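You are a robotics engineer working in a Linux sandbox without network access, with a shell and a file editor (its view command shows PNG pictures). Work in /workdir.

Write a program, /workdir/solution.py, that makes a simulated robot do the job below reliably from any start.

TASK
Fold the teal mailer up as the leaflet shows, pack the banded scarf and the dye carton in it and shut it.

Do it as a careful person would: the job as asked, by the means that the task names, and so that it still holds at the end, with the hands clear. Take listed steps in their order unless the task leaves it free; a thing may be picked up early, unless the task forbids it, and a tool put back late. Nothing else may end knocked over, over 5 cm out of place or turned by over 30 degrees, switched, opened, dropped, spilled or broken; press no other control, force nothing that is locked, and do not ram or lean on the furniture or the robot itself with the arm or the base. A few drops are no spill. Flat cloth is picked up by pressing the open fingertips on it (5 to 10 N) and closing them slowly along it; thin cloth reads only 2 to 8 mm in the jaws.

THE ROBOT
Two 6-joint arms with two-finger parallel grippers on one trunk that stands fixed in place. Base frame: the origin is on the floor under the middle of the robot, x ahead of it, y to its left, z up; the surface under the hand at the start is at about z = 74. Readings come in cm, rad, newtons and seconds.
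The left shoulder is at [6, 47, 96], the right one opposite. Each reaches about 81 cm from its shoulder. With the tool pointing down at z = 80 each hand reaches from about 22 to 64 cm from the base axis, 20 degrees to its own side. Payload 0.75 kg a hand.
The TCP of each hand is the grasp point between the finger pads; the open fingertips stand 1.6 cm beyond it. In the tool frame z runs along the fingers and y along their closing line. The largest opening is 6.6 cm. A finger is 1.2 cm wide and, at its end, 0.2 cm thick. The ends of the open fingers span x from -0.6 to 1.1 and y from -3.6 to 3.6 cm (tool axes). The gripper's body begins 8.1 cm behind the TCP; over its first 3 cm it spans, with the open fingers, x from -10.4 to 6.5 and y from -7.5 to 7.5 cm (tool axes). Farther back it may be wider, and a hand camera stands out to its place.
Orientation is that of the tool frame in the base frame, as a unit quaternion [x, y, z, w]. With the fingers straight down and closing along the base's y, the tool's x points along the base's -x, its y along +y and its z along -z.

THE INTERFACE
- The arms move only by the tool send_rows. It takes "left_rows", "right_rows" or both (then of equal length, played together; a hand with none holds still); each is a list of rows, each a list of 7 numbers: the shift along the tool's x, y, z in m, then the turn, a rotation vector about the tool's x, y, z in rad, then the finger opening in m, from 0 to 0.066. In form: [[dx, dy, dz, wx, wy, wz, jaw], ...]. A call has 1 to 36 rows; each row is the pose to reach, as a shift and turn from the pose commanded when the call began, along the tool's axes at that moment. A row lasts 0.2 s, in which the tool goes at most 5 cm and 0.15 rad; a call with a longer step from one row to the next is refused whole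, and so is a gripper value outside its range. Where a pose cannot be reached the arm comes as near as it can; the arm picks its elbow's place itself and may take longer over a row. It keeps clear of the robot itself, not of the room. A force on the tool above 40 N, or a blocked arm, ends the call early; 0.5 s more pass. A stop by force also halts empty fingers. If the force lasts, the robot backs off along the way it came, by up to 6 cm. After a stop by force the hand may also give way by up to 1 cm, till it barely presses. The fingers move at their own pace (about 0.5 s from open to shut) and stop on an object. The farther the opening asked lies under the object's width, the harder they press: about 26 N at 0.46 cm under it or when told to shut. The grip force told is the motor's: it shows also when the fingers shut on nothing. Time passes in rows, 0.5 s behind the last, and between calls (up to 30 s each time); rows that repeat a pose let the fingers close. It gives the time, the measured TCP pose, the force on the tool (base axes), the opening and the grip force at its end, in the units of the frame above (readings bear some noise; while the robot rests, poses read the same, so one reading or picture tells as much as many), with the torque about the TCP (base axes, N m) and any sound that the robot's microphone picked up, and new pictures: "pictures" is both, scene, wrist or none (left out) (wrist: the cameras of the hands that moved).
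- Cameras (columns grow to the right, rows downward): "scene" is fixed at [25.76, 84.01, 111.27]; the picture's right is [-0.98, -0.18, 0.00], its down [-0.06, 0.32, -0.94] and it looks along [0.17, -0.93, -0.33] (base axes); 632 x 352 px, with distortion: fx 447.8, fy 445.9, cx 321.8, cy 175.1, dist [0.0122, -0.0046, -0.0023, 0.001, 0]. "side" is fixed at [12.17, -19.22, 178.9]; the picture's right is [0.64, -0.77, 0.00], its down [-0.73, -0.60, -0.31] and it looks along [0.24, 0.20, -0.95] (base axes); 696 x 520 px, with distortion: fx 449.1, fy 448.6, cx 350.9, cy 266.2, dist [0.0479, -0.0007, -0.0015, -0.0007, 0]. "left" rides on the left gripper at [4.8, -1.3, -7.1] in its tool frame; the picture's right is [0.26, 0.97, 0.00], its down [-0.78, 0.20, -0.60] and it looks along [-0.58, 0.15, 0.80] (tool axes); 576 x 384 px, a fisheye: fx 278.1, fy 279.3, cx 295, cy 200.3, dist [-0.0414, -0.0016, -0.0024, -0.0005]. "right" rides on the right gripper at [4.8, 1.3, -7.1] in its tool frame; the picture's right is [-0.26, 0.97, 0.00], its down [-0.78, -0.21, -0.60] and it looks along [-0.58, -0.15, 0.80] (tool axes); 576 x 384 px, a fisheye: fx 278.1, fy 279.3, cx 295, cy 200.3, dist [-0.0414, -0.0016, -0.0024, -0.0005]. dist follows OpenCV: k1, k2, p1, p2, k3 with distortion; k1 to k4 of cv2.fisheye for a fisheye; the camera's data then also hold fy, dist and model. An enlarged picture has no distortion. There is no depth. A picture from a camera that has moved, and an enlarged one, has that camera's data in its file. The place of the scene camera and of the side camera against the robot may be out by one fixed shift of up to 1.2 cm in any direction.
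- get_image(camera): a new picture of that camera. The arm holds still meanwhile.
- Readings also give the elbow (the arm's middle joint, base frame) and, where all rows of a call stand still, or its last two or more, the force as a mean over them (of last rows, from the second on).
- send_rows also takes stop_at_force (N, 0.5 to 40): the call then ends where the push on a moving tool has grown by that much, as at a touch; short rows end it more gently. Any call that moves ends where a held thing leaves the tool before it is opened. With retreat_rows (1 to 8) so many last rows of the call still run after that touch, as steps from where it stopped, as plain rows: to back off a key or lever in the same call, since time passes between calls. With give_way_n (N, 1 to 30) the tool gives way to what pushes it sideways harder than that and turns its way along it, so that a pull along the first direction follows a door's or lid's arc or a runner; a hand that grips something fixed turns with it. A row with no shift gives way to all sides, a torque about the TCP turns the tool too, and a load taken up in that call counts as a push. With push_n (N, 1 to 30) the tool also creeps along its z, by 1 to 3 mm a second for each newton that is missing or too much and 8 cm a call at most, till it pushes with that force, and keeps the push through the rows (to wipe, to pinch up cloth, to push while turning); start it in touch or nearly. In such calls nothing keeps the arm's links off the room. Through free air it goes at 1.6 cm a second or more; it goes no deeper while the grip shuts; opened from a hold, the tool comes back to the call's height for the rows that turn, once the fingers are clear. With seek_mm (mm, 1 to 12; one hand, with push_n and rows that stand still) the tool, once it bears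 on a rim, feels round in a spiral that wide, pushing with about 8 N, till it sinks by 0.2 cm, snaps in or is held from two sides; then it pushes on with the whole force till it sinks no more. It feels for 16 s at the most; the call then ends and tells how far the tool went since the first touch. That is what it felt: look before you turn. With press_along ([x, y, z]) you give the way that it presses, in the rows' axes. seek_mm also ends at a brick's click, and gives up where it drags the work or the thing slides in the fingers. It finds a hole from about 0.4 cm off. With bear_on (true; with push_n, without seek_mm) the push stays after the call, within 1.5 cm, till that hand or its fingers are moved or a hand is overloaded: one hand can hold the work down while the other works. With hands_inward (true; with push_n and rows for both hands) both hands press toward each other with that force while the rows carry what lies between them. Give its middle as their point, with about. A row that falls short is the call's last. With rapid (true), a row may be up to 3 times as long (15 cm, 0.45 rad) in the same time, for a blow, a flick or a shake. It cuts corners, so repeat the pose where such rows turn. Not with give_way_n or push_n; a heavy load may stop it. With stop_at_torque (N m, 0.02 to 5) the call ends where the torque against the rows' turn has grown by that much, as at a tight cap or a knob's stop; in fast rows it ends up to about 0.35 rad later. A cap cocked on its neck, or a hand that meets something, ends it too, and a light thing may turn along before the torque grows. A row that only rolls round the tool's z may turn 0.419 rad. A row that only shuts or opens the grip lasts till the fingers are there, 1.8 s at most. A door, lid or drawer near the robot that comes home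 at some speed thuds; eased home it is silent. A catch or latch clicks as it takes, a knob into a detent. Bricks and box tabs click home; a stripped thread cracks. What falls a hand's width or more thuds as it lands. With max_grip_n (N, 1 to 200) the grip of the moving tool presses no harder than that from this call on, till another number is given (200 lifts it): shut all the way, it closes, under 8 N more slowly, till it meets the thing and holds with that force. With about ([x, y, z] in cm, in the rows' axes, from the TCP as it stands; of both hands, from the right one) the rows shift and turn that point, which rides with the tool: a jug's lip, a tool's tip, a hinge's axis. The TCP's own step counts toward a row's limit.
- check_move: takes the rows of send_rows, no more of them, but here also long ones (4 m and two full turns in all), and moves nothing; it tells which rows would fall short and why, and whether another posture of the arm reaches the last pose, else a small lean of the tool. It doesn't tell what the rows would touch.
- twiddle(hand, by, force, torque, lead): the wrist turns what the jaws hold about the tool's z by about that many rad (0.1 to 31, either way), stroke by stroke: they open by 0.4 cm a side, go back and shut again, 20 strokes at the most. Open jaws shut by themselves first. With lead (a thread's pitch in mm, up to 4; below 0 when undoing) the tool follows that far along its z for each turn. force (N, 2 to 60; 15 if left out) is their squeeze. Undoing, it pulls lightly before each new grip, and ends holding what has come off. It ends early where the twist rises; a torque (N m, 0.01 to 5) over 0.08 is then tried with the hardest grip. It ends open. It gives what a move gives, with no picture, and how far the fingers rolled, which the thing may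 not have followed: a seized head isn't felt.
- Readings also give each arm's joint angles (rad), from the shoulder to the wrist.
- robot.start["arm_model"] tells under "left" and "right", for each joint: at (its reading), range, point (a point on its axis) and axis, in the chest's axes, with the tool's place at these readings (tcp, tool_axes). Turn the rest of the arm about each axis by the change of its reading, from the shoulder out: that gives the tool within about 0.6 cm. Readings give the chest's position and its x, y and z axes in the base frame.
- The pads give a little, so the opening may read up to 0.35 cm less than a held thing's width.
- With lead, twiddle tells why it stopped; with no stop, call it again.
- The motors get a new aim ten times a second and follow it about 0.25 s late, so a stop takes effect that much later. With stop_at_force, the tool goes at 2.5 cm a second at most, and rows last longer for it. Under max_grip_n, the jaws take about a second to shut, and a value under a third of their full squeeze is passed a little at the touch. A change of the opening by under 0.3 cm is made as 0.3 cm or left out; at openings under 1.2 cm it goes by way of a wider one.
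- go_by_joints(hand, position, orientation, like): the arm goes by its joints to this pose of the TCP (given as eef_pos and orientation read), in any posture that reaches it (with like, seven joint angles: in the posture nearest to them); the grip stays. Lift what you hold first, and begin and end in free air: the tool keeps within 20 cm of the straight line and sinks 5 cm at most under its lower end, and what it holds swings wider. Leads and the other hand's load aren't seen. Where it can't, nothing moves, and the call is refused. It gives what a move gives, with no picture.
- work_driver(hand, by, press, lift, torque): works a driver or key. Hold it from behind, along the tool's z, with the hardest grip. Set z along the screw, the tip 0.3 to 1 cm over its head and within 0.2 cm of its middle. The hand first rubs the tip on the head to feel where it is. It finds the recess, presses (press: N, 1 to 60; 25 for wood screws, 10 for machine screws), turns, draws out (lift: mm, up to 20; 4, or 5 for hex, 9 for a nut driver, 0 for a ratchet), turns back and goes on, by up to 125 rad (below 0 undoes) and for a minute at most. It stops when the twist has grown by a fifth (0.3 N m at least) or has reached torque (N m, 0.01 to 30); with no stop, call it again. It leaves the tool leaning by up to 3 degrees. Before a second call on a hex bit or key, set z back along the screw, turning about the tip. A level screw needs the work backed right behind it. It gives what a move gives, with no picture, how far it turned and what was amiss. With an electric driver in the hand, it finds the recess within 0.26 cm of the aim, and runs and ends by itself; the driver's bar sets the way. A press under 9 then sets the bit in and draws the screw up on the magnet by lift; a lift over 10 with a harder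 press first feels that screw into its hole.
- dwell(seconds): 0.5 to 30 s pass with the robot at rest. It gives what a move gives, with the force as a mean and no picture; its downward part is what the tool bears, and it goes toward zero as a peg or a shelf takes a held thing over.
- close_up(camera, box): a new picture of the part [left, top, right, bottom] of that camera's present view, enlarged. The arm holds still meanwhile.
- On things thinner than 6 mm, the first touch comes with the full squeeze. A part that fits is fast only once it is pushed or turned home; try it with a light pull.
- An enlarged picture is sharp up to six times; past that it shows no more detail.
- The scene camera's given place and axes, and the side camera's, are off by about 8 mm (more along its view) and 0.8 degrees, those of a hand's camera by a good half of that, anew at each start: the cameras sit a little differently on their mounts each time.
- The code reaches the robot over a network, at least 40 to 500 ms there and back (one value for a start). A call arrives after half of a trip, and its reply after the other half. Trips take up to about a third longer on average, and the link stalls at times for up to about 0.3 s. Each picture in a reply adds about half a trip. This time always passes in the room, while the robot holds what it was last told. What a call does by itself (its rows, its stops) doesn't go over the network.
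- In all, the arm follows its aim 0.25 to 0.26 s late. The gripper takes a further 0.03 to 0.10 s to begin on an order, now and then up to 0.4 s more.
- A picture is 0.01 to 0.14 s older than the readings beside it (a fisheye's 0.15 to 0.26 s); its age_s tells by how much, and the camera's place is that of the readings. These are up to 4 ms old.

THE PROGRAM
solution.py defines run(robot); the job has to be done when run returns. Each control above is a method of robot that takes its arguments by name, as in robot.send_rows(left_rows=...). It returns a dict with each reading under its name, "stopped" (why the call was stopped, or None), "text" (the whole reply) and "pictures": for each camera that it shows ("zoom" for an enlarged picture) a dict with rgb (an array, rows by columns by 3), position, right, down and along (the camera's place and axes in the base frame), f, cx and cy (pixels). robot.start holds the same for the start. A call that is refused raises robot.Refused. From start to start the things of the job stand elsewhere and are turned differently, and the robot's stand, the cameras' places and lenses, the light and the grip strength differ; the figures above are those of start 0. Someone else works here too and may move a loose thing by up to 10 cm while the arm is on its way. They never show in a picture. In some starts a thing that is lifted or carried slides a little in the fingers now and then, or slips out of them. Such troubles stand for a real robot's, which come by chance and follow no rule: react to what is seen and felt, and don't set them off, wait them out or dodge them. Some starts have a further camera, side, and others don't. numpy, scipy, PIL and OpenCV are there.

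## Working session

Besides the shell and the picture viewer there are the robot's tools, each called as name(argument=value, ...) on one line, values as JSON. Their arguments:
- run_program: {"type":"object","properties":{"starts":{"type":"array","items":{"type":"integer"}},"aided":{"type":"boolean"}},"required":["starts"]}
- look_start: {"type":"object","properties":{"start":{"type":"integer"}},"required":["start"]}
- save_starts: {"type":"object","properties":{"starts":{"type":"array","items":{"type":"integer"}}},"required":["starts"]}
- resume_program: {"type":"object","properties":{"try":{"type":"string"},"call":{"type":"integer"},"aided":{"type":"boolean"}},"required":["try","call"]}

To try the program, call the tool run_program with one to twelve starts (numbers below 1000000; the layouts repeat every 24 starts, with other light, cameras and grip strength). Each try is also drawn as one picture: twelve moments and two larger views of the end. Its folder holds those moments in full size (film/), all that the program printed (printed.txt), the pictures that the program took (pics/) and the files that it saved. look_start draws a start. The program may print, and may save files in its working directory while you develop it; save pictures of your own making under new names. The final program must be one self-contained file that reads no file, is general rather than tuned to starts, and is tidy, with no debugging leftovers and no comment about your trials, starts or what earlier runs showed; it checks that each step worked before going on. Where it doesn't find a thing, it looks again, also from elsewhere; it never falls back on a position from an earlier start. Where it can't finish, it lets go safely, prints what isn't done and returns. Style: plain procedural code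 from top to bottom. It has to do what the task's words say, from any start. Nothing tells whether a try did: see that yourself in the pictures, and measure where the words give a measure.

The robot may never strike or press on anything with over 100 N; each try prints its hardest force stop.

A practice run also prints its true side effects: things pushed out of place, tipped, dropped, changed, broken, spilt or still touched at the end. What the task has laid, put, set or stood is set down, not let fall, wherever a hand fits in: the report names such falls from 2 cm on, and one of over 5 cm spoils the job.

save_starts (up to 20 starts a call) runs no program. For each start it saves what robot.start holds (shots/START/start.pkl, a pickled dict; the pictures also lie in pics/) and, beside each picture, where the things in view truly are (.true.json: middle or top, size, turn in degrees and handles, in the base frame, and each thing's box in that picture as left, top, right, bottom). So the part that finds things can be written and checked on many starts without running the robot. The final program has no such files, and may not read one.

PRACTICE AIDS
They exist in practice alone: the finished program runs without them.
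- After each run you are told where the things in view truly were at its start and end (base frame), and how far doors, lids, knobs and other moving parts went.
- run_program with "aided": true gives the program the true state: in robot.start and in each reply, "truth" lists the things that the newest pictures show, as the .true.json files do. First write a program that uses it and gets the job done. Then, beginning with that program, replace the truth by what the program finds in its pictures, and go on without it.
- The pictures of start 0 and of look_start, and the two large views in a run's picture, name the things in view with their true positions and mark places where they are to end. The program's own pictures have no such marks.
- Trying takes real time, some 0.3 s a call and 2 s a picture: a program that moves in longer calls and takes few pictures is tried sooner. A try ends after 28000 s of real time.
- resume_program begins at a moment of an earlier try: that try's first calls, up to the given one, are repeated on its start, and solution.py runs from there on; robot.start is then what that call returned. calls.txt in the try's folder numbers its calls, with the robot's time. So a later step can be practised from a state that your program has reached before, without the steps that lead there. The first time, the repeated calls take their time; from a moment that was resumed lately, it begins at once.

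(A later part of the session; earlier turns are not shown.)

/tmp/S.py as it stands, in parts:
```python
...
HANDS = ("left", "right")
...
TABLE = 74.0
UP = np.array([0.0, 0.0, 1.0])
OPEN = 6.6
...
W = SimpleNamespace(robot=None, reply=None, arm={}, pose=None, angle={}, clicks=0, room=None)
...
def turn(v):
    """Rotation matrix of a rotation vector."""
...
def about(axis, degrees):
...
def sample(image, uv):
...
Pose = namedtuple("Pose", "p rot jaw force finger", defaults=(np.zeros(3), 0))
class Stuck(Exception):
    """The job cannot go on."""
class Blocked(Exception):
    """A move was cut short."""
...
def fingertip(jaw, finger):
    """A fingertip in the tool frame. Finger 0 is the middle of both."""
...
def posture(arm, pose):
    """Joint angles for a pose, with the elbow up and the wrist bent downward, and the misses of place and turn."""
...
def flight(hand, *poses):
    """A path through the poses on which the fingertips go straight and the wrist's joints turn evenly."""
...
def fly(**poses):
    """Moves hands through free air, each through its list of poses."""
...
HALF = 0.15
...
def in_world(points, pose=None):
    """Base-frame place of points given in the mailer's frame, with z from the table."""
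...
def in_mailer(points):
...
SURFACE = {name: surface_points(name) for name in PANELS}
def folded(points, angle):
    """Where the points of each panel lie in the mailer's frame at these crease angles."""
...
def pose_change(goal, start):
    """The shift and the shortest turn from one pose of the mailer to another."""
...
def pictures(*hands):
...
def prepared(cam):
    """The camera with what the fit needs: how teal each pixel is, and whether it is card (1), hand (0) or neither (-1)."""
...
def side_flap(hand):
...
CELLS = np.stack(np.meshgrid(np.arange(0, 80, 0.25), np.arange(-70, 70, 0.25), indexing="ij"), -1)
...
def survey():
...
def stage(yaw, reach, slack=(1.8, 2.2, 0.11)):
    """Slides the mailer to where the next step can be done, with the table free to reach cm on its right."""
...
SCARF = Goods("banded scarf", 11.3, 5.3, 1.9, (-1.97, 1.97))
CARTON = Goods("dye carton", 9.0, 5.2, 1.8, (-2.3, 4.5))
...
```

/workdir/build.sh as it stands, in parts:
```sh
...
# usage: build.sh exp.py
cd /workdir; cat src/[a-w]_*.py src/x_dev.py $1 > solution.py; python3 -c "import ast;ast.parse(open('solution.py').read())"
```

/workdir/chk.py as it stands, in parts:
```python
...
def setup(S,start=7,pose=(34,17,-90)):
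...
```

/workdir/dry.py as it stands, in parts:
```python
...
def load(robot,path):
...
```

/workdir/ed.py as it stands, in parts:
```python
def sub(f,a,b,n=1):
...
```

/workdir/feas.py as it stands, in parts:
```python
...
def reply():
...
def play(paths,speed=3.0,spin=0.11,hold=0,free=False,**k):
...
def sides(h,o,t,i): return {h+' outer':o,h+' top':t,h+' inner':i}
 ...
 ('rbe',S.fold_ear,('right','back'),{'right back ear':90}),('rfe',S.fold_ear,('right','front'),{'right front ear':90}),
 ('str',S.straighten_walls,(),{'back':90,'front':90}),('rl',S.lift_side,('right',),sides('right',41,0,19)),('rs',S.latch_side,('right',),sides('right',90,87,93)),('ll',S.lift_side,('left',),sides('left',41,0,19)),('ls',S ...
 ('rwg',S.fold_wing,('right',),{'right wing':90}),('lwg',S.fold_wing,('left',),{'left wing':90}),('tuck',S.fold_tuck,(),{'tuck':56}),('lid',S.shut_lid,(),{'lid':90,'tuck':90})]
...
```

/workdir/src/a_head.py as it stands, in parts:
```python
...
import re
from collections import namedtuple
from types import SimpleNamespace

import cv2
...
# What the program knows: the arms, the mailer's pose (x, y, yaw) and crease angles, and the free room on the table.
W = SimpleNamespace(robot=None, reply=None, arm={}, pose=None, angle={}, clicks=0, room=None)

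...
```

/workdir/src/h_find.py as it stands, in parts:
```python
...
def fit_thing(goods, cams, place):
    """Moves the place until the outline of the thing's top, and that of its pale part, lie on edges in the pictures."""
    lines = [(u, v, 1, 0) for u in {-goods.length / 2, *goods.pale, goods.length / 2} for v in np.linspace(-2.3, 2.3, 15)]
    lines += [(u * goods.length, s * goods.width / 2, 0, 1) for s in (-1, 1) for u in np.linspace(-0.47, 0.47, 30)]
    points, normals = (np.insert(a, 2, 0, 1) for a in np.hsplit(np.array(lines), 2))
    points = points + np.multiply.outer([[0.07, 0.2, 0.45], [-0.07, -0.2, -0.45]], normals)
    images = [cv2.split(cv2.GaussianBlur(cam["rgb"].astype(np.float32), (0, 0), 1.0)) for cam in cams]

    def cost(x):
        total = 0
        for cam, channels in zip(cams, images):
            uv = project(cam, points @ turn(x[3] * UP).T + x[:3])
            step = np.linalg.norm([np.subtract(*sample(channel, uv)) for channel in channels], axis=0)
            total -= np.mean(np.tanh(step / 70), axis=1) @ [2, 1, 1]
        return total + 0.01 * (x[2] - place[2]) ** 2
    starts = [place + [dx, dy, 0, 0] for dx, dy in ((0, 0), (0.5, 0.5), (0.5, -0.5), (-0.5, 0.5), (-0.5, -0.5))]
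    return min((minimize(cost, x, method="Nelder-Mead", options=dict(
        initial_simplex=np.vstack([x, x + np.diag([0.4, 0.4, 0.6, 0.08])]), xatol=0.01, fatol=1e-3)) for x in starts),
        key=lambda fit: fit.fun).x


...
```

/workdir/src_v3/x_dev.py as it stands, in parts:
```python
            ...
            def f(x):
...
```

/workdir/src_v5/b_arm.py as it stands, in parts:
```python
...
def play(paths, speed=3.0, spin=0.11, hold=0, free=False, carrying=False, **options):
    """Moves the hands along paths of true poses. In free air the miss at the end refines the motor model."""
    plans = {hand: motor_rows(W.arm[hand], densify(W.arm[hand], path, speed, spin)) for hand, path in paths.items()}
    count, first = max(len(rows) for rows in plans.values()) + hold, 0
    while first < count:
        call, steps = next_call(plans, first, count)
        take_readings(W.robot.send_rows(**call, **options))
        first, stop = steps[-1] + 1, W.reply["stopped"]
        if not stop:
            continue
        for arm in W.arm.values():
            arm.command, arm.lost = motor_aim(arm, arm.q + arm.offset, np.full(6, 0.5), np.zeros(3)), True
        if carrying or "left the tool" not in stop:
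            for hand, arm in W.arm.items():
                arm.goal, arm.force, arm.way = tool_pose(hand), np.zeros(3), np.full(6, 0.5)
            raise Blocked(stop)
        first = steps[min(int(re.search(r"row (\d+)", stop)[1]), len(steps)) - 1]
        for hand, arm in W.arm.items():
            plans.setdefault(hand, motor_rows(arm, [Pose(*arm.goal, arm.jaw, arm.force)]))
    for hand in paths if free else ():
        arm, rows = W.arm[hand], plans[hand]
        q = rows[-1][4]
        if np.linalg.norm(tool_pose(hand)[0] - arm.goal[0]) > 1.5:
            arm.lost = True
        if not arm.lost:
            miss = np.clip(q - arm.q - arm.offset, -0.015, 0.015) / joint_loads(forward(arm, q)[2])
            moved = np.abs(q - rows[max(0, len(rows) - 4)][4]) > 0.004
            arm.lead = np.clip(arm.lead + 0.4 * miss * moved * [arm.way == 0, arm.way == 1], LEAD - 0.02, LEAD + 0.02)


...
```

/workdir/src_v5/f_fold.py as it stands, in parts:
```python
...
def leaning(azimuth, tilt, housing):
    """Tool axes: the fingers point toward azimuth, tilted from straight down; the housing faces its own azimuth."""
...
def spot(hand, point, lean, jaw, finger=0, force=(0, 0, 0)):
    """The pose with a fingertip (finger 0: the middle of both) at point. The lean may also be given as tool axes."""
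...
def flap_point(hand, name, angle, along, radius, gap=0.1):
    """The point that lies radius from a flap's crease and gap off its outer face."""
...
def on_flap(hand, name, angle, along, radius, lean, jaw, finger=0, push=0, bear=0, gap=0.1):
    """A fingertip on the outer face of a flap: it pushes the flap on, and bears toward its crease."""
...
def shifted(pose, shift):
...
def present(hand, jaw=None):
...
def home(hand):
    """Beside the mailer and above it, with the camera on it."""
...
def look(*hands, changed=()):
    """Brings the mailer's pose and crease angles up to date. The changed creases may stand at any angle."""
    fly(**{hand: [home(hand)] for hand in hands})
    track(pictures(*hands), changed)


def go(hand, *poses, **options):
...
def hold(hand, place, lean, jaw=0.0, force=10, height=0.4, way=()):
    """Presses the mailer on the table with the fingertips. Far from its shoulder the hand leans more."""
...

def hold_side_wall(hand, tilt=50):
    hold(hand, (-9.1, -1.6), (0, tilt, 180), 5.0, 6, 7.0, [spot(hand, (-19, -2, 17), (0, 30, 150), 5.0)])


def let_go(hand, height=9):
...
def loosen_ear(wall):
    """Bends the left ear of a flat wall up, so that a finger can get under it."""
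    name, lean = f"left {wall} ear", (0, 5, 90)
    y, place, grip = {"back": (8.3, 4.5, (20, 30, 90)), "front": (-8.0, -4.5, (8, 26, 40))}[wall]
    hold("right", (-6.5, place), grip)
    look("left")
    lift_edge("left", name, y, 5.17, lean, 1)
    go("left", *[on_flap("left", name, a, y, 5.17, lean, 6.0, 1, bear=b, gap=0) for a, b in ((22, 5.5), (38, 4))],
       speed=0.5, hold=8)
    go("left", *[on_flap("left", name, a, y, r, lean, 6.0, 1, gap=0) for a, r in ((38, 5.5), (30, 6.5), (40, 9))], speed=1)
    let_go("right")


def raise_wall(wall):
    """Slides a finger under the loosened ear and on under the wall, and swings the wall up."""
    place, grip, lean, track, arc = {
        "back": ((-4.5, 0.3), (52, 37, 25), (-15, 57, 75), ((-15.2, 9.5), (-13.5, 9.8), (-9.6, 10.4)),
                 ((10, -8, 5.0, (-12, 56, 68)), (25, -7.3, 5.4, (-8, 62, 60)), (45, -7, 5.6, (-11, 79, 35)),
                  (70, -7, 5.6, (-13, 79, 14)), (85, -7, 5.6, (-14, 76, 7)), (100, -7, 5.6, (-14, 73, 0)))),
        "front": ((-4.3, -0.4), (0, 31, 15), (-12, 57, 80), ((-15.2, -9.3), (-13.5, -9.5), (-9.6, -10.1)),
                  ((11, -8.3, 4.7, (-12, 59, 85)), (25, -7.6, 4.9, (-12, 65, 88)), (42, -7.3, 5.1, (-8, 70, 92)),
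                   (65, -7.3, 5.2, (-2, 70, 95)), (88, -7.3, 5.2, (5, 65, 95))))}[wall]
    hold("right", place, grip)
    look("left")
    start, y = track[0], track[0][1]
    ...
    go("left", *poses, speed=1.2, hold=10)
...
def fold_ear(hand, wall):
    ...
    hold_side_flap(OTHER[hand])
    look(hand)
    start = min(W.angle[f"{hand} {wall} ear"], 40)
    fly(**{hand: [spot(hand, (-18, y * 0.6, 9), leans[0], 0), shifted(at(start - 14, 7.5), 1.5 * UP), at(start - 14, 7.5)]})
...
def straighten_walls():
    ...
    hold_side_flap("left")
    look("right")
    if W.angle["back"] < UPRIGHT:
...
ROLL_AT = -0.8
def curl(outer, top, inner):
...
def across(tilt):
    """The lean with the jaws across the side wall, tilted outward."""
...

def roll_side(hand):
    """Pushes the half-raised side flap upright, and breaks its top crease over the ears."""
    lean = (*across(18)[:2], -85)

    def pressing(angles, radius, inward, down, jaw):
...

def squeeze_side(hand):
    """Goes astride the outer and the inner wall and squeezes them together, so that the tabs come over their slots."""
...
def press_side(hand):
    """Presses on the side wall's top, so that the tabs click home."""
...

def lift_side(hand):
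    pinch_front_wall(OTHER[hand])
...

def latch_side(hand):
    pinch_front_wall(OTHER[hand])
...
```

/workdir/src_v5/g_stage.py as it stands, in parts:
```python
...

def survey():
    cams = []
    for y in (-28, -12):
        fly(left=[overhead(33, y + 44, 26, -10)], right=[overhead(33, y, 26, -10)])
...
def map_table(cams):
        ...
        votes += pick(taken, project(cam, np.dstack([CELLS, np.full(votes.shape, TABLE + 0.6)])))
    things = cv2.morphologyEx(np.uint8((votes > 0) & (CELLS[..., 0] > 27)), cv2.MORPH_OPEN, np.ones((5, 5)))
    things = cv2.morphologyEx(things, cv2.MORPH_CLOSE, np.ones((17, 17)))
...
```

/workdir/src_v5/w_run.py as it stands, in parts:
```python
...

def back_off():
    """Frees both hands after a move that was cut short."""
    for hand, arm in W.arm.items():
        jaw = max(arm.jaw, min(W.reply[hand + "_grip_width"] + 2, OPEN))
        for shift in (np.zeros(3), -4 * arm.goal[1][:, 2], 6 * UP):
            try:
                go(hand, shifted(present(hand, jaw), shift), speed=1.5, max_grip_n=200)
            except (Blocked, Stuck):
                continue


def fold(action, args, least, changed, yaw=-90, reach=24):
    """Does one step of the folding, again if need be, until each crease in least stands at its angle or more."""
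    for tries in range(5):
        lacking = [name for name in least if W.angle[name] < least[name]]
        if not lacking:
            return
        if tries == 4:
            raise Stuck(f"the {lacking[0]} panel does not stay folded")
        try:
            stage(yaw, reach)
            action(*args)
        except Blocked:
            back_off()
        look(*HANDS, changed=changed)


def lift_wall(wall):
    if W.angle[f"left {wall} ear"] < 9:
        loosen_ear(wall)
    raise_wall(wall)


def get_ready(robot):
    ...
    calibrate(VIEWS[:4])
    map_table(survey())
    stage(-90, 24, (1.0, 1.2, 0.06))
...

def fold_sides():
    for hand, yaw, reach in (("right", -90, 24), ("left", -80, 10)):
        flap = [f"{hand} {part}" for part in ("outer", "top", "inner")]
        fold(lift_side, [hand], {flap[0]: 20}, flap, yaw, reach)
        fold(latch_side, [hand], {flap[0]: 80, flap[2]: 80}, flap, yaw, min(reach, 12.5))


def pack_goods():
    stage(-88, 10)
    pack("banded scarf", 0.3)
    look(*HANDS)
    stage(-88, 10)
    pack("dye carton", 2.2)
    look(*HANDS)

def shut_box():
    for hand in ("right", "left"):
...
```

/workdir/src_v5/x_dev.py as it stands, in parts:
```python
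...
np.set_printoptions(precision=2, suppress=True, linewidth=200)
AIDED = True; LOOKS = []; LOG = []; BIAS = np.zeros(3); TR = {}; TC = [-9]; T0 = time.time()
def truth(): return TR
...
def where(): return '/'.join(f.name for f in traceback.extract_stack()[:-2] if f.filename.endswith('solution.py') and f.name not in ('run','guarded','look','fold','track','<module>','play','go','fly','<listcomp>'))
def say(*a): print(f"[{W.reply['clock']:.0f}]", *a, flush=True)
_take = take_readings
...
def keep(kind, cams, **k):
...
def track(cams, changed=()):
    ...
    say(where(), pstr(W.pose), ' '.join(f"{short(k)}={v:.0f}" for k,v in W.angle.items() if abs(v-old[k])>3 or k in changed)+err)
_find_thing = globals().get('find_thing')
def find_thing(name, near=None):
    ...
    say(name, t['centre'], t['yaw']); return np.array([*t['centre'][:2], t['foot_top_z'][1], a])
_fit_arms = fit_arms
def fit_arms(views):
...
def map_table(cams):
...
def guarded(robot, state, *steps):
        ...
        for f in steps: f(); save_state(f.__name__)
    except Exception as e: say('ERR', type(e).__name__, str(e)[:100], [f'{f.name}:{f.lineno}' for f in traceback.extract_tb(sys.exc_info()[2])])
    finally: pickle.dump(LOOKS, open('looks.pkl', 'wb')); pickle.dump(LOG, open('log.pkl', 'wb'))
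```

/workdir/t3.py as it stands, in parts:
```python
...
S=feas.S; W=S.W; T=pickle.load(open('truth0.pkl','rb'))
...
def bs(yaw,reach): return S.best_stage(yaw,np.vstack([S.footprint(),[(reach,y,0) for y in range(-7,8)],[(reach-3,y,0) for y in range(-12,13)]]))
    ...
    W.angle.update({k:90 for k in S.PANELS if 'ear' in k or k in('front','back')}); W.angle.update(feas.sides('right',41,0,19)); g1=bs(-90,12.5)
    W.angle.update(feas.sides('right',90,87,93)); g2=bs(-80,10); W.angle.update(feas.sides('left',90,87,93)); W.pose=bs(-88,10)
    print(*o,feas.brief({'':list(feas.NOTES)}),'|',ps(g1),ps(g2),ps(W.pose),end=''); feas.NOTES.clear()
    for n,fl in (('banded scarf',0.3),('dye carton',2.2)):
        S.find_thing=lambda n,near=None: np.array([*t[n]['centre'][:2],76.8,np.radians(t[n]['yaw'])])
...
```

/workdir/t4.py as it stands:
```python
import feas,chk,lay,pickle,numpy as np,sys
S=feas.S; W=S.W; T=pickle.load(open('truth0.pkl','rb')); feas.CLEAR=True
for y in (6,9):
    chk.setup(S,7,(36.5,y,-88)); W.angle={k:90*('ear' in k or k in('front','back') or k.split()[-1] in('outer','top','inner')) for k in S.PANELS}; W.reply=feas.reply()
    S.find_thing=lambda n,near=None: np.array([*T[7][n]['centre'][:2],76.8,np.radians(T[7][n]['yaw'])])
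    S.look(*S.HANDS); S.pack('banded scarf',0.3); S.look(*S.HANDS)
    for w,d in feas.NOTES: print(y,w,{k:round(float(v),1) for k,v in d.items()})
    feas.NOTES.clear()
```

```bash
cd /workdir && cat > src/i_pack.py <<'E'
# ---------------------------------------------------------------- packing

GRIP_DEPTH = 1.1


def over_thing(place, lean, height, jaw, ahead=-1.0):
    """The right hand's pose with the fingertips height over a thing's top. The lean is an azimuth and a tilt."""
    rot = leaning(*lean, lean[0] + 180)
    return Pose(place[:3] + about(UP, lean[0]) @ [ahead, 0, height] - rot @ fingertip(jaw, 0), rot, jaw)


def strain(pose):
    """How ill a pose suits the right hand: by its reach, its wrist's roll and its body's nearness to the mailer."""
    q, miss, twist = posture(W.arm["right"], pose)
    card = (in_world(folded(SURFACE, W.angle)) - pose.p) @ pose.rot
    gap = np.linalg.norm(np.maximum(np.abs(card - [-2, 0, -14]) - [8.5, 7.5, 6], 0), axis=1).min()
    return 30 * miss + twist + 0.5 * max(0, np.degrees(q[1]) - 63) + 0.3 * abs(q[5]) + 2 * max(0, 3 - gap)


def best_lean(place):
    """The lean along the thing's length that suits the hand both where the thing lies and in the box."""
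    in_box = {tilt: strain(spot("right", (-1.7, -3, 1), (0, tilt, 180), 0)) + tilt / 10 for tilt in (6, 11, 16, 21, 26)}
    return min(((np.degrees(place[3]) + flip, tilt) for flip in (0, 180) for tilt in in_box),
               key=lambda lean: in_box[lean[1]] + strain(over_thing(place, lean, -GRIP_DEPTH, OPEN)))


def take_thing(goods, place):
    """Looks at the thing from close by, grips it across its width and lifts it. Gives its yaw and the hand's lean."""
    for _ in range(4):
        lean = best_lean(place)
        fly(right=[over_thing(place, lean, 10, OPEN), over_thing(place, lean, 4, OPEN, 0.5)])
        before, place = place, find_thing(goods, pictures("right"))
        if place is None:
            break
        turned = (np.degrees(place[3]) - lean[0] + 90) % 180 - 90
        if np.linalg.norm(place[:2] - before[:2]) < 1.5 and abs(turned) < 10:
            lean = lean[0] + turned, lean[1]
            go("right", over_thing(place, lean, 0.7, OPEN), speed=0.8, free=True)
            go("right", over_thing(place, lean, -GRIP_DEPTH, OPEN), speed=0.5, hold=1)
            go("right", over_thing(place, lean, -GRIP_DEPTH, 0), hold=6, max_grip_n=12)
            if abs(W.reply["right_grip_width"] - goods.width) > 0.7:
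                break
            go("right", over_thing(place, lean, 2, 0), speed=0.8, carrying=True)
            return place[3], lean
    raise Blocked(f"the hand misses the {goods.name}")


def put_thing(goods, floor, yaw, lean):
    """Carries the thing over the side wall, sees how it sits in the jaws and sets it down at the height floor."""
    def at(x, y, bottom, jaw=0):
        return spot("right", (x, y, bottom + goods.height - GRIP_DEPTH), (0, lean[1], 180), jaw)
    clear, loose = at(-23, -7, 4), goods.width + 0.6
    play({"right": flight("right", clear._replace(rot=W.arm["right"].goal[1]), clear)}, speed=2, spin=0.1, free=True, carrying=True)
    go("right", at(-18.5, -3, 7.8), at(-1.7, -3, 7.8), speed=1.5, free=True, carrying=True)
    expected = np.r_[in_world([0.7, -3, 7.8 + goods.height]), yaw - np.radians(lean[0]) + W.pose[2] + np.pi]
    x = np.clip(in_mailer(fit_thing(goods, pictures("right"), expected)[:3])[0] - 0.7, -2.5, 2.5) - 1.7
    if abs(W.reply["right_grip_width"] - goods.width) > 1:
        raise Blocked(f"the {goods.name} has slipped out")
    go("right", at(x, -0.1, 7.5), at(x, 0.15, floor - 0.1), speed=0.6, hold=2, carrying=True)
    go("right", at(x, 0.15, floor - 0.1, loose), hold=4)
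    go("right", at(x, 0, 7, loose), at(x, -3, 8.5, OPEN), speed=0.7, max_grip_n=200)
    fly(right=[spot("right", (-16, -4, 16), (0, 8, 90), OPEN)])


def seek_thing(goods):
    """Looks over the table, from more places if need be, and notes anew where it is free."""
    cams = survey(-28, -12)
    map_table(cams)
    place = find_thing(goods, cams)
    if place is None:
        place = find_thing(goods, survey(2, -42))
    if place is None:
        raise Stuck(f"the {goods.name} is not to be seen")
    return place


def pack(goods, floor):
    """Puts the thing in the box, again if need be, until it is seen there."""
    for _ in range(5):
        place = seek_thing(goods)
        try:
            stage(-88, 12)
            hold_side_wall("left", 9)
            look_while_held("right")
            put_thing(goods, floor, *take_thing(goods, place))
            let_go("left")
        except Blocked:
            back_off()
        place = find_thing(goods, look(*HANDS))
        if place is not None and (np.abs(in_mailer(place[:3])[:2]) < (7, 4.5)).all():
            return
    raise Stuck(f"the {goods.name} does not get into the box")


E
python3 - <<'E'
from ed import sub
# finder: mask the fingers, more starts
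sub('h','''    images = [cv2.split(cv2.GaussianBlur(cam["rgb"].astype(np.float32), (0, 0), 1.0)) for cam in cams]
''','''    images = [(prepared(cam)["known"], *cv2.split(cv2.GaussianBlur(cam["rgb"].astype(np.float32), (0, 0), 1.0))) for cam in cams]
''')
sub('h','''        for cam, channels in zip(cams, images):''','''        for cam, (known, *channels) in zip(cams, images):''')
sub('h','''total -= np.mean(np.tanh(step / 70), axis=1) @ [2, 1, 1]''','''total -= np.mean(np.where(sample(known, uv).min(0) > 0, np.tanh(step / 70), 0.3), axis=1) @ [2, 1, 1]''')
sub('h','''[place + [dx, dy, 0, 0] for dx, dy in ((0, 0), (0.5, 0.5), (0.5, -0.5), (-0.5, 0.5), (-0.5, -0.5))]''',
 '''[place + [*turn(place[3] * UP) @ [u, v, 0], 0] for u in (0, -1, 1, -2, 2) for v in (-0.3, 0.3)]''')
# survey, map
sub('g','''def survey():
    cams = []
    for y in (-28, -12):''','''def survey(*places):
    """Pictures of the table from above, with the right hand at each of these y and the left hand beside it."""
    cams = []
    for y in places:''')
sub('g','''    things = cv2.morphologyEx(np.uint8((votes > 0) & (CELLS[..., 0] > 27)), cv2.MORPH_OPEN, np.ones((5, 5)))''',
'''    beside = (np.abs(in_mailer(np.dstack([CELLS, votes]))[..., :2]) > (10, 7)).any(2)
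    things = cv2.morphologyEx(np.uint8((votes > 0) & (CELLS[..., 0] > 27) & beside), cv2.MORPH_OPEN, np.ones((5, 5)))''')
sub('w','map_table(survey())','map_table(survey(-28, -12))')
# look
sub('f','''    track(pictures(*hands), changed)
''','''    cams = pictures(*hands)
    track(cams, changed)
    return cams


def look_while_held(hand, changed=()):
    """A look with the free hand, once the other holds the mailer. It must still be where that hand went for it."""
    before = W.pose
    look(hand, changed=changed)
    if np.abs(pose_change(W.pose, before) * [1, 1, 15]).max() > 1.5:
        raise Blocked("the mailer has moved")
''')
s=open('src/f_fold.py').read()
for a in ('look("left")','look("right")','look(hand)\n'):
    s=s.replace('    '+a,'    '+a.replace('look(','look_while_held('))
open('src/f_fold.py','w').write(s)
sub('f','''    hold("right", place, grip)
    look_while_held("left")''','''    hold("right", place, grip)
    look_while_held("left", [f"left {wall} ear"])''')
sub('f','''def hold_side_wall(hand, tilt=50):
    hold(hand, (-9.1, -1.6), (0, tilt, 180), 5.0, 6, 7.0,''','''def hold_side_wall(hand, force=6):
    hold(hand, (-9.1, -1.6), (0, 50, 180), 5.0, force, 7.0,''')
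s=open('src/f_fold.py').read()
i,j=s.index('def squeeze_side(hand):'),s.index('def lift_side(hand):')
s=s[:i]+'''def push_up_side(hand):
    """Pushes a side flap upright whose top crease is already broken, with the other finger above the flap's end."""
    def outside(angle, tilt):
        return on_flap(hand, "left outer", angle, ROLL_AT, 5.3, across(tilt), OPEN, -1)
    rest = [W.angle[name] for name in side_flap(hand)]
    dx, _, dz = flap_point(hand, "left inner", curl(*rest), ROLL_AT, 6) - flap_point(hand, "left outer", rest[0], ROLL_AT, 5.3)
    start, tilt = rest[0] - 10, np.clip(np.degrees(np.arctan2(dz, dx)) + 12, 30, 65)
    fly(**{hand: [shifted(outside(start, tilt), 5 * UP), outside(start, tilt)]})
    go(hand, outside(90, max(30, tilt + start - 90)), speed=0.7)


def squeeze_side(hand, clicks):
    """Squeezes the outer and the inner wall together, then draws the inner one down with a light grip till both tabs click."""
    def astride(angles, outer, inner):
        a = flap_point(hand, "left outer", curl(*angles), ROLL_AT, outer)
        b = flap_point(hand, "left inner", curl(*angles), ROLL_AT, inner)
        tilt = np.degrees(np.arctan2((b - a)[2], (b - a)[0]))
        return spot(hand, b, across(tilt), min(np.linalg.norm(b - a) - 0.2, OPEN), 1)

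    def at(z, jaw, down=0):
        return spot(hand, (max(jaw, 1) / 2 - 9.5, ROLL_AT, z), across(0), jaw, force=(0, 0, -down))
    go(hand, astride((90, 88, 45), 3.0, 3.2), astride((90, 88, 55), 2.0, 4.6), speed=0.5)
    for low, grip in ((1.6, 12), (1.2, 17), (1.0, 8), (1.2, 14)):
        go(hand, at(low + 0.2, 2.6), at(low, 2.0), at(low + 0.2, 1.4), at(low + 0.5, 0.5), speed=0.2, hold=2)
        go(hand, at(low + 0.5, 0), hold=3, max_grip_n=grip)
        go(hand, at(0.9, 0, 5), speed=0.3, hold=2)
        go(hand, spot(hand, (-9, ROLL_AT, 1.5), across(0), 2.5), hold=3, max_grip_n=200)
        if W.clicks >= clicks:
            break
    go(hand, spot(hand, (-9, ROLL_AT, 8.5), across(0), 2.5), speed=2, free=True)
    go(hand, spot(hand, (-9, ROLL_AT, 14), across(0), 2.5), free=True)


'''+s[j:]
open('src/f_fold.py','w').write(s)
sub('f','''def latch_side(hand):''','''def latch_side(hand, clicks):''')
sub('f','''    roll_side(hand)
    squeeze_side(hand)
    press_side(hand)
''','''    if W.angle[hand + " top"] + W.angle[hand + " inner"] < 60:
        roll_side(hand)
    else:
        push_up_side(hand)
    squeeze_side(hand, clicks)
''')
sub('b','''        if carrying or "left the tool" not in stop:''','''        if carrying and "right hand" in stop or "left the tool" not in stop:''')
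sub('b','''    count, first = max(len(rows) for rows in plans.values()) + hold, 0
''','''    count, first, W.busy = max(len(rows) for rows in plans.values()) + hold, 0, list(paths)
''')
sub('a','clicks=0, room=None','busy=[], clicks=0, room=None')
s=open('src/w_run.py').read()
i,j=s.index('def back_off():'),s.index('def lift_wall(wall):')
s=s[:i]+'''def back_off():
    """Frees both hands after a move that was cut short: first the one that moved, then the one that holds the mailer."""
    def attempt(hand, pose, **options):
        with suppress(Blocked, Stuck):
            go(hand, pose, **options)
    hands, arm = sorted(HANDS, key=lambda hand: hand not in W.busy), W.arm["right"]
    if W.reply["right_grip_width"] > arm.jaw + 4:
        attempt("right", shifted(present("right"), (TABLE + 2.5 - arm.goal[0][2]) * UP), speed=0.4, stop_at_force=18)
    for hand in hands:
        jaw = max(W.arm[hand].jaw, min(W.reply[hand + "_grip_width"] + 3, OPEN))
        attempt(hand, present(hand, jaw), hold=2)
        for shift in (-4 * W.arm[hand].goal[1][:, 2], 7 * UP):
            attempt(hand, shifted(present(hand, jaw), shift), speed=1.5, max_grip_n=200)


def fold(action, args, least, changed, yaw=-90, reach=24, clicks=0):
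    """Does one step of the folding, again if need be, until each crease in least stands at its angle or more."""
    for tries in range(5):
        lacking = [f"the {name} panel does not stay folded" for name in least if W.angle[name] < least[name]]
        lacking += ["the side wall's tabs do not click home"] * (W.clicks < clicks)
        if not lacking:
            return
        if tries == 4:
            raise Stuck(lacking[0])
        try:
            stage(yaw, reach)
            action(*args)
        except Blocked:
            back_off()
        look(*HANDS, changed=changed)


'''+s[j:]
i,j=s.index('def fold_sides():'),s.index('def shut_box():')
s=s[:i]+'''def fold_sides():
    for hand, yaw, reach in (("right", -90, 24), ("left", -80, 10)):
        flap, clicks = side_flap(hand), W.clicks + 2
        fold(lift_side, [hand], {flap[0]: 20}, flap, yaw, reach)
        fold(latch_side, [hand, clicks], {flap[0]: 80, flap[2]: 80}, flap, yaw, min(reach, 12.5), clicks)


def pack_goods():
    pack(SCARF, 2 * HALF)
    pack(CARTON, 2 * HALF + SCARF.height)


'''+s[j:]
open('src/w_run.py','w').write(s)
sub('a','from collections import namedtuple\n','from collections import namedtuple\nfrom contextlib import suppress\n')
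# dev
s=open('src/x_dev.py').read()
i,j=s.index("_find_thing = globals()"),s.index('_fit_arms = fit_arms')
s=s[:i]+'''_fit_thing = fit_thing
def fit_thing(goods, cams, place):
    keep('thing', cams, name=goods.name, near=place); p = _fit_thing(goods, cams, place); t = TR.get(goods.name); e = ''
    if t: e = p-[*t['centre'][:2],t['foot_top_z'][1],np.radians(t['yaw'])]; e[3]=(np.degrees(e[3])+90)%180-90
    say(where(), goods.name, 'in mailer', in_mailer(p[:3]), 'moved', p[:3]-place[:3], 'ERR', e, 'grip', W.reply['right_grip_width']); return p
'''+s[j:]
s=s.replace('AIDED = True','AIDED = False')
s=s.replace('''def say(*a): print(f"[{W.reply['clock']:.0f}]", *a, flush=True)''','''def say(*a): print(f"[{W.reply['clock']:.0f}]", *a, file=open('log.txt','a'), flush=True)''')
s=s.replace("    except Exception as e: say('ERR',","        print('DONE', W.reply['clock'])\n    except Exception as e: print('ERR', W.reply['clock'], str(e)[:100]); say('ERR',")
open('src/x_dev.py','w').write(s)
sub('feas.py',"S.latch_side,('right',)","S.latch_side,('right',0)"); sub('feas.py',"S.latch_side,('left',)","S.latch_side,('left',0)")
sub('feas.py',"('rwg',","('ls2',S.latch_side,('left',0),sides('left',50,55,51)),('ls3',S.latch_side,('left',0),sides('left',52,73,0)),('ls4',S.latch_side,('left',0),sides('left',90,87,93)),\n ('rwg',")
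s=open('t3.py').read()
s=s.replace('W.pose=bs(-88,10)','W.pose=bs(-88,12)')
i=s.index("    for n,fl in")
s=s[:i]+'''    feas.CLEAR=True
    for G,fl in ((S.SCARF,0.3),(S.CARTON,2.2)):
        n=G.name; P=np.array([*t[n]['centre'][:2],76.8,np.radians(t[n]['yaw'])]); S.find_thing=lambda *a:P; S.fit_thing=lambda g,c,p:p
        try:
            S.fly(**{h:[S.home(h)] for h in S.HANDS}); feas.NOTES.clear(); S.hold_side_wall('left'); feas.NOTES.clear(); y,l=S.take_thing(G,P); print(' tilt',l[1],end=''); S.put_thing(G,fl,y,l); S.let_go('left')
        except S.Stuck: print(' STUCK',' '.join(f'{f.name}:{f.lineno}' for f in traceback.extract_tb(sys.exc_info()[2])),end='')
        print(' ',[(w.split()[-1],{k:round(v,1) for k,v in d.items()}) for w,d in feas.NOTES if 'let_go' not in w],end=''); feas.NOTES.clear()
    feas.CLEAR=False
    print(flush=True)
'''
open('t3.py','w').write(s)
E
python3 feas.py 36.5 6 -80 ls ls2 ls3 ls4; python3 tf.py "072_start1*" thing; python3 t3.py 16 11 4 10
```

```text
ls | latch_side:1120 squeeze_side:1094 :: l HAND 3.7
ls2 | latch_side:1120 squeeze_side:1094 :: l HAND 3.7
ls3 | latch_side:1119 push_up_side:1079 :: l tilt 7.6, l twist 10.9
ls3 | latch_side:1120 squeeze_side:1092 :: l tilt 19.9, l twist 11.4
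ls3 | latch_side:1120 squeeze_side:1094 :: l tilt 29.9, l twist 15.0
ls3 | latch_side:1120 squeeze_side:1095 :: l tilt 29.9, l twist 15.1
ls3 | latch_side:1120 squeeze_side:1096 :: l tilt 29.0, l twist 14.8
ls3 | latch_side:1120 squeeze_side:1097 :: l tilt 29.5, l twist 15.0
ls3 | latch_side:1120 squeeze_side:1100 :: l tilt 35.9, l twist 15.5, l cam/lw 0.8, l f+/li -0.1, l f+/lfe -0.1, l f-/lo -0.1, l f-/lt -0.1, l f-/li -0.1
ls3 | latch_side:1120 squeeze_side:1101 :: l tilt 42.0, l twist 15.3
ls4 | latch_side:1119 push_up_side:1078 :: l housing/bench 1.9
ls4 | latch_side:1119 push_up_side:1079 :: l tilt 7.6, l twist 10.9, l housing/bench 2.1
ls4 | latch_side:1120 squeeze_side:1092 :: l tilt 19.9, l twist 11.4
ls4 | latch_side:1120 squeeze_side:1094 :: l tilt 29.9, l twist 15.0
ls4 | latch_side:1120 squeeze_side:1095 :: l tilt 29.9, l twist 15.1
ls4 | latch_side:1120 squeeze_side:1096 :: l tilt 29.0, l twist 14.8
ls4 | latch_side:1120 squeeze_side:1097 :: l tilt 29.5, l twist 15.0
ls4 | latch_side:1120 squeeze_side:1100 :: l tilt 35.9, l twist 15.5, l cam/lw 0.8, l f+/li -0.1, l f+/lfe -0.1, l f-/lo -0.1, l f-/lt -0.1, l f-/li -0.1
ls4 | latch_side:1120 squeeze_side:1101 :: l tilt 42.0, l twist 15.3, l f-/li -0.1
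time 239
072_start15 34 thing False | ban 0.44 [-0.11  0.42  0.12  0.76] | dye 1.46 [0.01 0.48 0.09 0.55] 0.8s
072_start15 35 thing True | ban 0.38 [0.04 0.26 0.03 0.45] | dye 1.33 [ 0.04  0.2  -0.01  0.07] 0.7s
072_start15 38 thing False | ban 0.26 [-0.23  0.64 -0.18  0.42] | dye 1.46 [0.06 0.44 0.13 0.95] 0.7s
072_start15 39 thing True | ban 0.00 miss | dye 1.20 [ 0.03  0.27 -0.04  0.49] 0.7s
072_start16 33 thing False | ban 0.48 [-0.03 -0.24 -0.11  0.1 ] | dye 0.13 miss 0.5s
072_start16 34 thing True | ban 0.42 [ 0.12 -0.22 -0.1   0.14] | dye 0.22 [ 0.22 -0.13 -0.01 -0.25] 0.7s
072_start16 36 thing False | ban 0.44 [ 0.02 -0.4   0.34  0.18] | dye 0.22 [ -0.04  -0.16  -0.19 -49.81] 0.7s
072_start16 37 thing True | ban 0.00 miss | dye 1.19 [ 0.14 -0.32 -0.22 -0.08] 0.7s
16 (36.2,19.1,-80) c0.4 >(35.5,22.0,-90) c0.3  | (36.5,11.0,-90) (36.5,8.0,-80) (36.5,10.0,-88) tilt 26  [('put_thing:1455', {'r twist': np.float64(4.7), 'r rail/lid': 0.9, 'r rail/tuck': 1.0, 'r rail/rw': 0.9}), ('put_thing:1462', {'r twist': np.float64(5.1)}), ('put_thing:1463', {'r rail/lid': 0.9, 'r rail/tuck': 0.8})] tilt 26  [('put_thing:1455', {'r twist': np.float64(4.7), 'r rail/lid': 0.9, 'r rail/tuck': 1.0, 'r rail/rw': 0.9}), ('put_thing:1462', {'r twist': np.float64(5.1)}), ('put_thing:1463', {'r rail/lid': 0.8, 'r rail/tuck': 0.8})]
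11 (32.3,24.7,-84) c0.0 >(35.5,22.0,-90) c0.0  | (36.5,11.0,-90) (36.5,7.0,-80) (36.5,10.0,-88) tilt 26  [('put_thing:1454', {'r housing/bench': 0.7}), ('put_thing:1455', {'r twist': np.float64(4.7), 'r rail/lid': 0.9, 'r rail/tuck': 1.0, 'r rail/rw': 0.9}), ('put_thing:1462', {'r twist': np.float64(5.1)}), ('put_thing:1463', {'r rail/lid': 0.9, 'r rail/tuck': 0.8})] tilt 26  [('take_thing:1432', {'r rail/rw': -0.0}), ('take_thing:1439', {'r rail/rw': -0.1}), ('put_thing:1454', {'r rail/rw': -0.1, 'r housing/bench': 0.7}), ('put_thing:1455', {'r twist': np.float64(4.7), 'r rail/lid': 0.9, 'r rail/tuck': 1.0, 'r rail/rw': 0.9}), ('put_thing:1462', {'r twist': np.float64(5.0)}), ('put_thing:1463', {'r rail/lid': 0.8, 'r rail/tuck': 0.8})]
4 (43.4,15.0,-45) c3.5 >(31.0,18.0,-45) c2.4 >(33.8,20.0,-68) c0.0 >(36.5,22.0,-90) c0.3  | (36.5,11.0,-90) (36.5,9.0,-80) (36.5,11.0,-88) tilt 26  [('put_thing:1454', {'r housing/rw': 0.9}), ('put_thing:1455', {'r twist': np.float64(5.9), 'r rail/lid': 0.9, 'r rail/tuck': 0.9, 'r rail/rw': 0.9}), ('put_thing:1462', {'r twist': np.float64(6.3)}), ('put_thing:1463', {'r rail/lid': 0.9, 'r rail/tuck': 0.8})] tilt 26  [('take_thing:1439', {'r housing/bench': 2.4}), ('take_thing:1440', {'r tilt': np.float64(2.5), 'r housing/bench': 1.9}), ('take_thing:1441', {'r tilt': np.float64(2.5), 'r housing/bench': 1.9}), ('take_thing:1444', {'r housing/bench': 2.0}), ('put_thing:1454', {'r housing/bench': 0.8}), ('put_thing:1455', {'r twist': np.float64(5.9), 'r rail/lid': 0.9, 'r rail/tuck': 0.9, 'r rail/rw': 0.9}), ('put_thing:1462', {'r twist': np.float64(6.2)}), ('put_thing:1463', {'r rail/lid': 0.8, 'r rail/tuck': 0.8})]
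10 (35.9,11.1,-84) c0.1 >(35.5,14.0,-90) c0.0  | (36.5,6.0,-90) (36.5,6.0,-80) (36.5,6.0,-88) tilt 26  [] tilt 26  []
```

```bash
cd /workdir && python3 - <<'E'
import feas,chk,numpy as np
S=feas.S; W=S.W
for hand,pose in (('left',(36.5,6,-80)),('right',(36.5,6,-90)),('right',(36.5,11,-90))):
    chk.setup(S,7,pose); W.angle=dict.fromkeys(S.PANELS,0.0)
    for fwd in (6,15,25):
      o=''
      for tilt in (0,18,30,45,55,65):
        lean=(np.degrees(np.arctan2(fwd,tilt)),np.hypot(fwd,tilt),-90)
        p=S.on_flap(hand,'left outer',45 if tilt>30 else 90,-0.8,5.3,lean,6.6,-1); q,m,t=S.posture(W.arm[hand],p); o+=f' {tilt}:{np.degrees(q[3:]).round().astype(int)}'+(f' m{m:.1f} t{t:.0f}' if t>1 else '')
      print(hand,pose,fwd,o)
for y in (6,10,14):
    chk.setup(S,7,(36.5,y,-88)); o=''
    for tilt in (6,11,16,21,26):
        q,m,t=S.posture(W.arm['right'],S.spot('right',(-1.7,0,1),(0,tilt,180),0)); o+=f' {tilt}:{np.degrees(q).round().astype(int)}'+(f' m{m:.1f} t{t:.0f}' if t>1 else '')
    print(y,o)
E
```

```text
left (36.5, 6, -80) 6  0:[  -7   50 -112] 18:[   9   28 -128] 30:[  46   16 -166] 45:[117  29 113] 55:[126  44 101] 65:[128  60  93]
left (36.5, 6, -80) 15  0:[-20  46 -99] 18:[ -15   21 -103] 30:[  17   12 -135] m0.0 t5 45:[147  29  87] 55:[146  46  83] 65:[143  63  80]
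left (36.5, 6, -80) 25  0:[-35  44 -83] 18:[-53  21 -64] 30:[-115   12   -2] 45:[-150   29   36] m0.0 t12 55:[150  51  79] m0.0 t8 65:[150  70  73] m0.0 t5
right (36.5, 6, -90) 6  0:[  -6   66 -118] 18:[   8   40 -129] 30:[  29   27 -151] 45:[100  26 130] m0.0 t5 55:[112  37 119] 65:[121  50 108]
right (36.5, 6, -90) 15  0:[ -16   59 -109] 18:[  -7   32 -116] 30:[  14   16 -136] 45:[123  20 111] 55:[134  35  98] 65:[137  50  92]
right (36.5, 6, -90) 25  0:[-29  53 -97] 18:[-32  27 -91] 30:[-42  12 -79] m0.0 t2 45:[150  21  85] m0.0 t4 55:[150  38  82] m0.0 t3 65:[150  54  80] m0.0 t2
right (36.5, 11, -90) 6  0:[  -5   77 -117] 18:[   5   47 -124] 30:[  22   31 -140] 45:[  62   24 -171] m0.0 t14 55:[112  32 125] 65:[124  45 112]
right (36.5, 11, -90) 15  0:[ -15   69 -110] 18:[  -8   39 -113] 30:[   6   21 -125] 45:[118  15 120] 55:[136  29 101] 65:[141  45  95]
right (36.5, 11, -90) 25  0:[ -26   63 -100] 18:[-28  34 -94] 30:[-35  15 -85] 45:[-150   12   31] m0.0 t7 55:[150  31  87] m0.0 t5 65:[150  47  85] m0.0 t4
6  6:[ 57  60  48   5  67 130] m0.0 t13 11:[ 56  56  56   9  58 130] m0.0 t10 16:[ 55  54  63  13  51 130] m0.0 t6 21:[ 54  51  69  18  44 130] 26:[ 53  50  74  26  38 123]
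10  6:[ 59  67  35   5  69 130] m0.0 t16 11:[ 58  67  35   8  69 130] m0.0 t14 16:[ 57  62  46  12  59 130] m0.0 t10 21:[ 57  59  54  17  51 130] m0.0 t6 26:[ 56  56  61  22  44 130]
14  6:[ 60  67  37   7  57 130] m0.1 t22 11:[ 60  67  37  10  57 130] m0.1 t18 16:[ 59  67  37  12  56 130] m0.1 t14 21:[ 58  67  38  15  56 130] m0.0 t10 26:[ 58  65  43  20  51 130] m0.0 t6
```

```bash
cd /workdir && python3 - <<'E'
import cv2,numpy as np,pickle
ims=[]
for s in (4,13):
    st=pickle.load(open(f'shots/{s}/start.pkl','rb'))
    ims.append(cv2.resize(st['pictures']['scene']['rgb'][...,::-1],(800,446)))
st=pickle.load(open(f'shots/0/start.pkl','rb'))
a=cv2.resize(st['pictures']['side']['rgb'][...,::-1],(597,446))
cv2.imwrite('pics/things.png',np.hstack([ims[0],a]))
E
```

```text
(no output)
```

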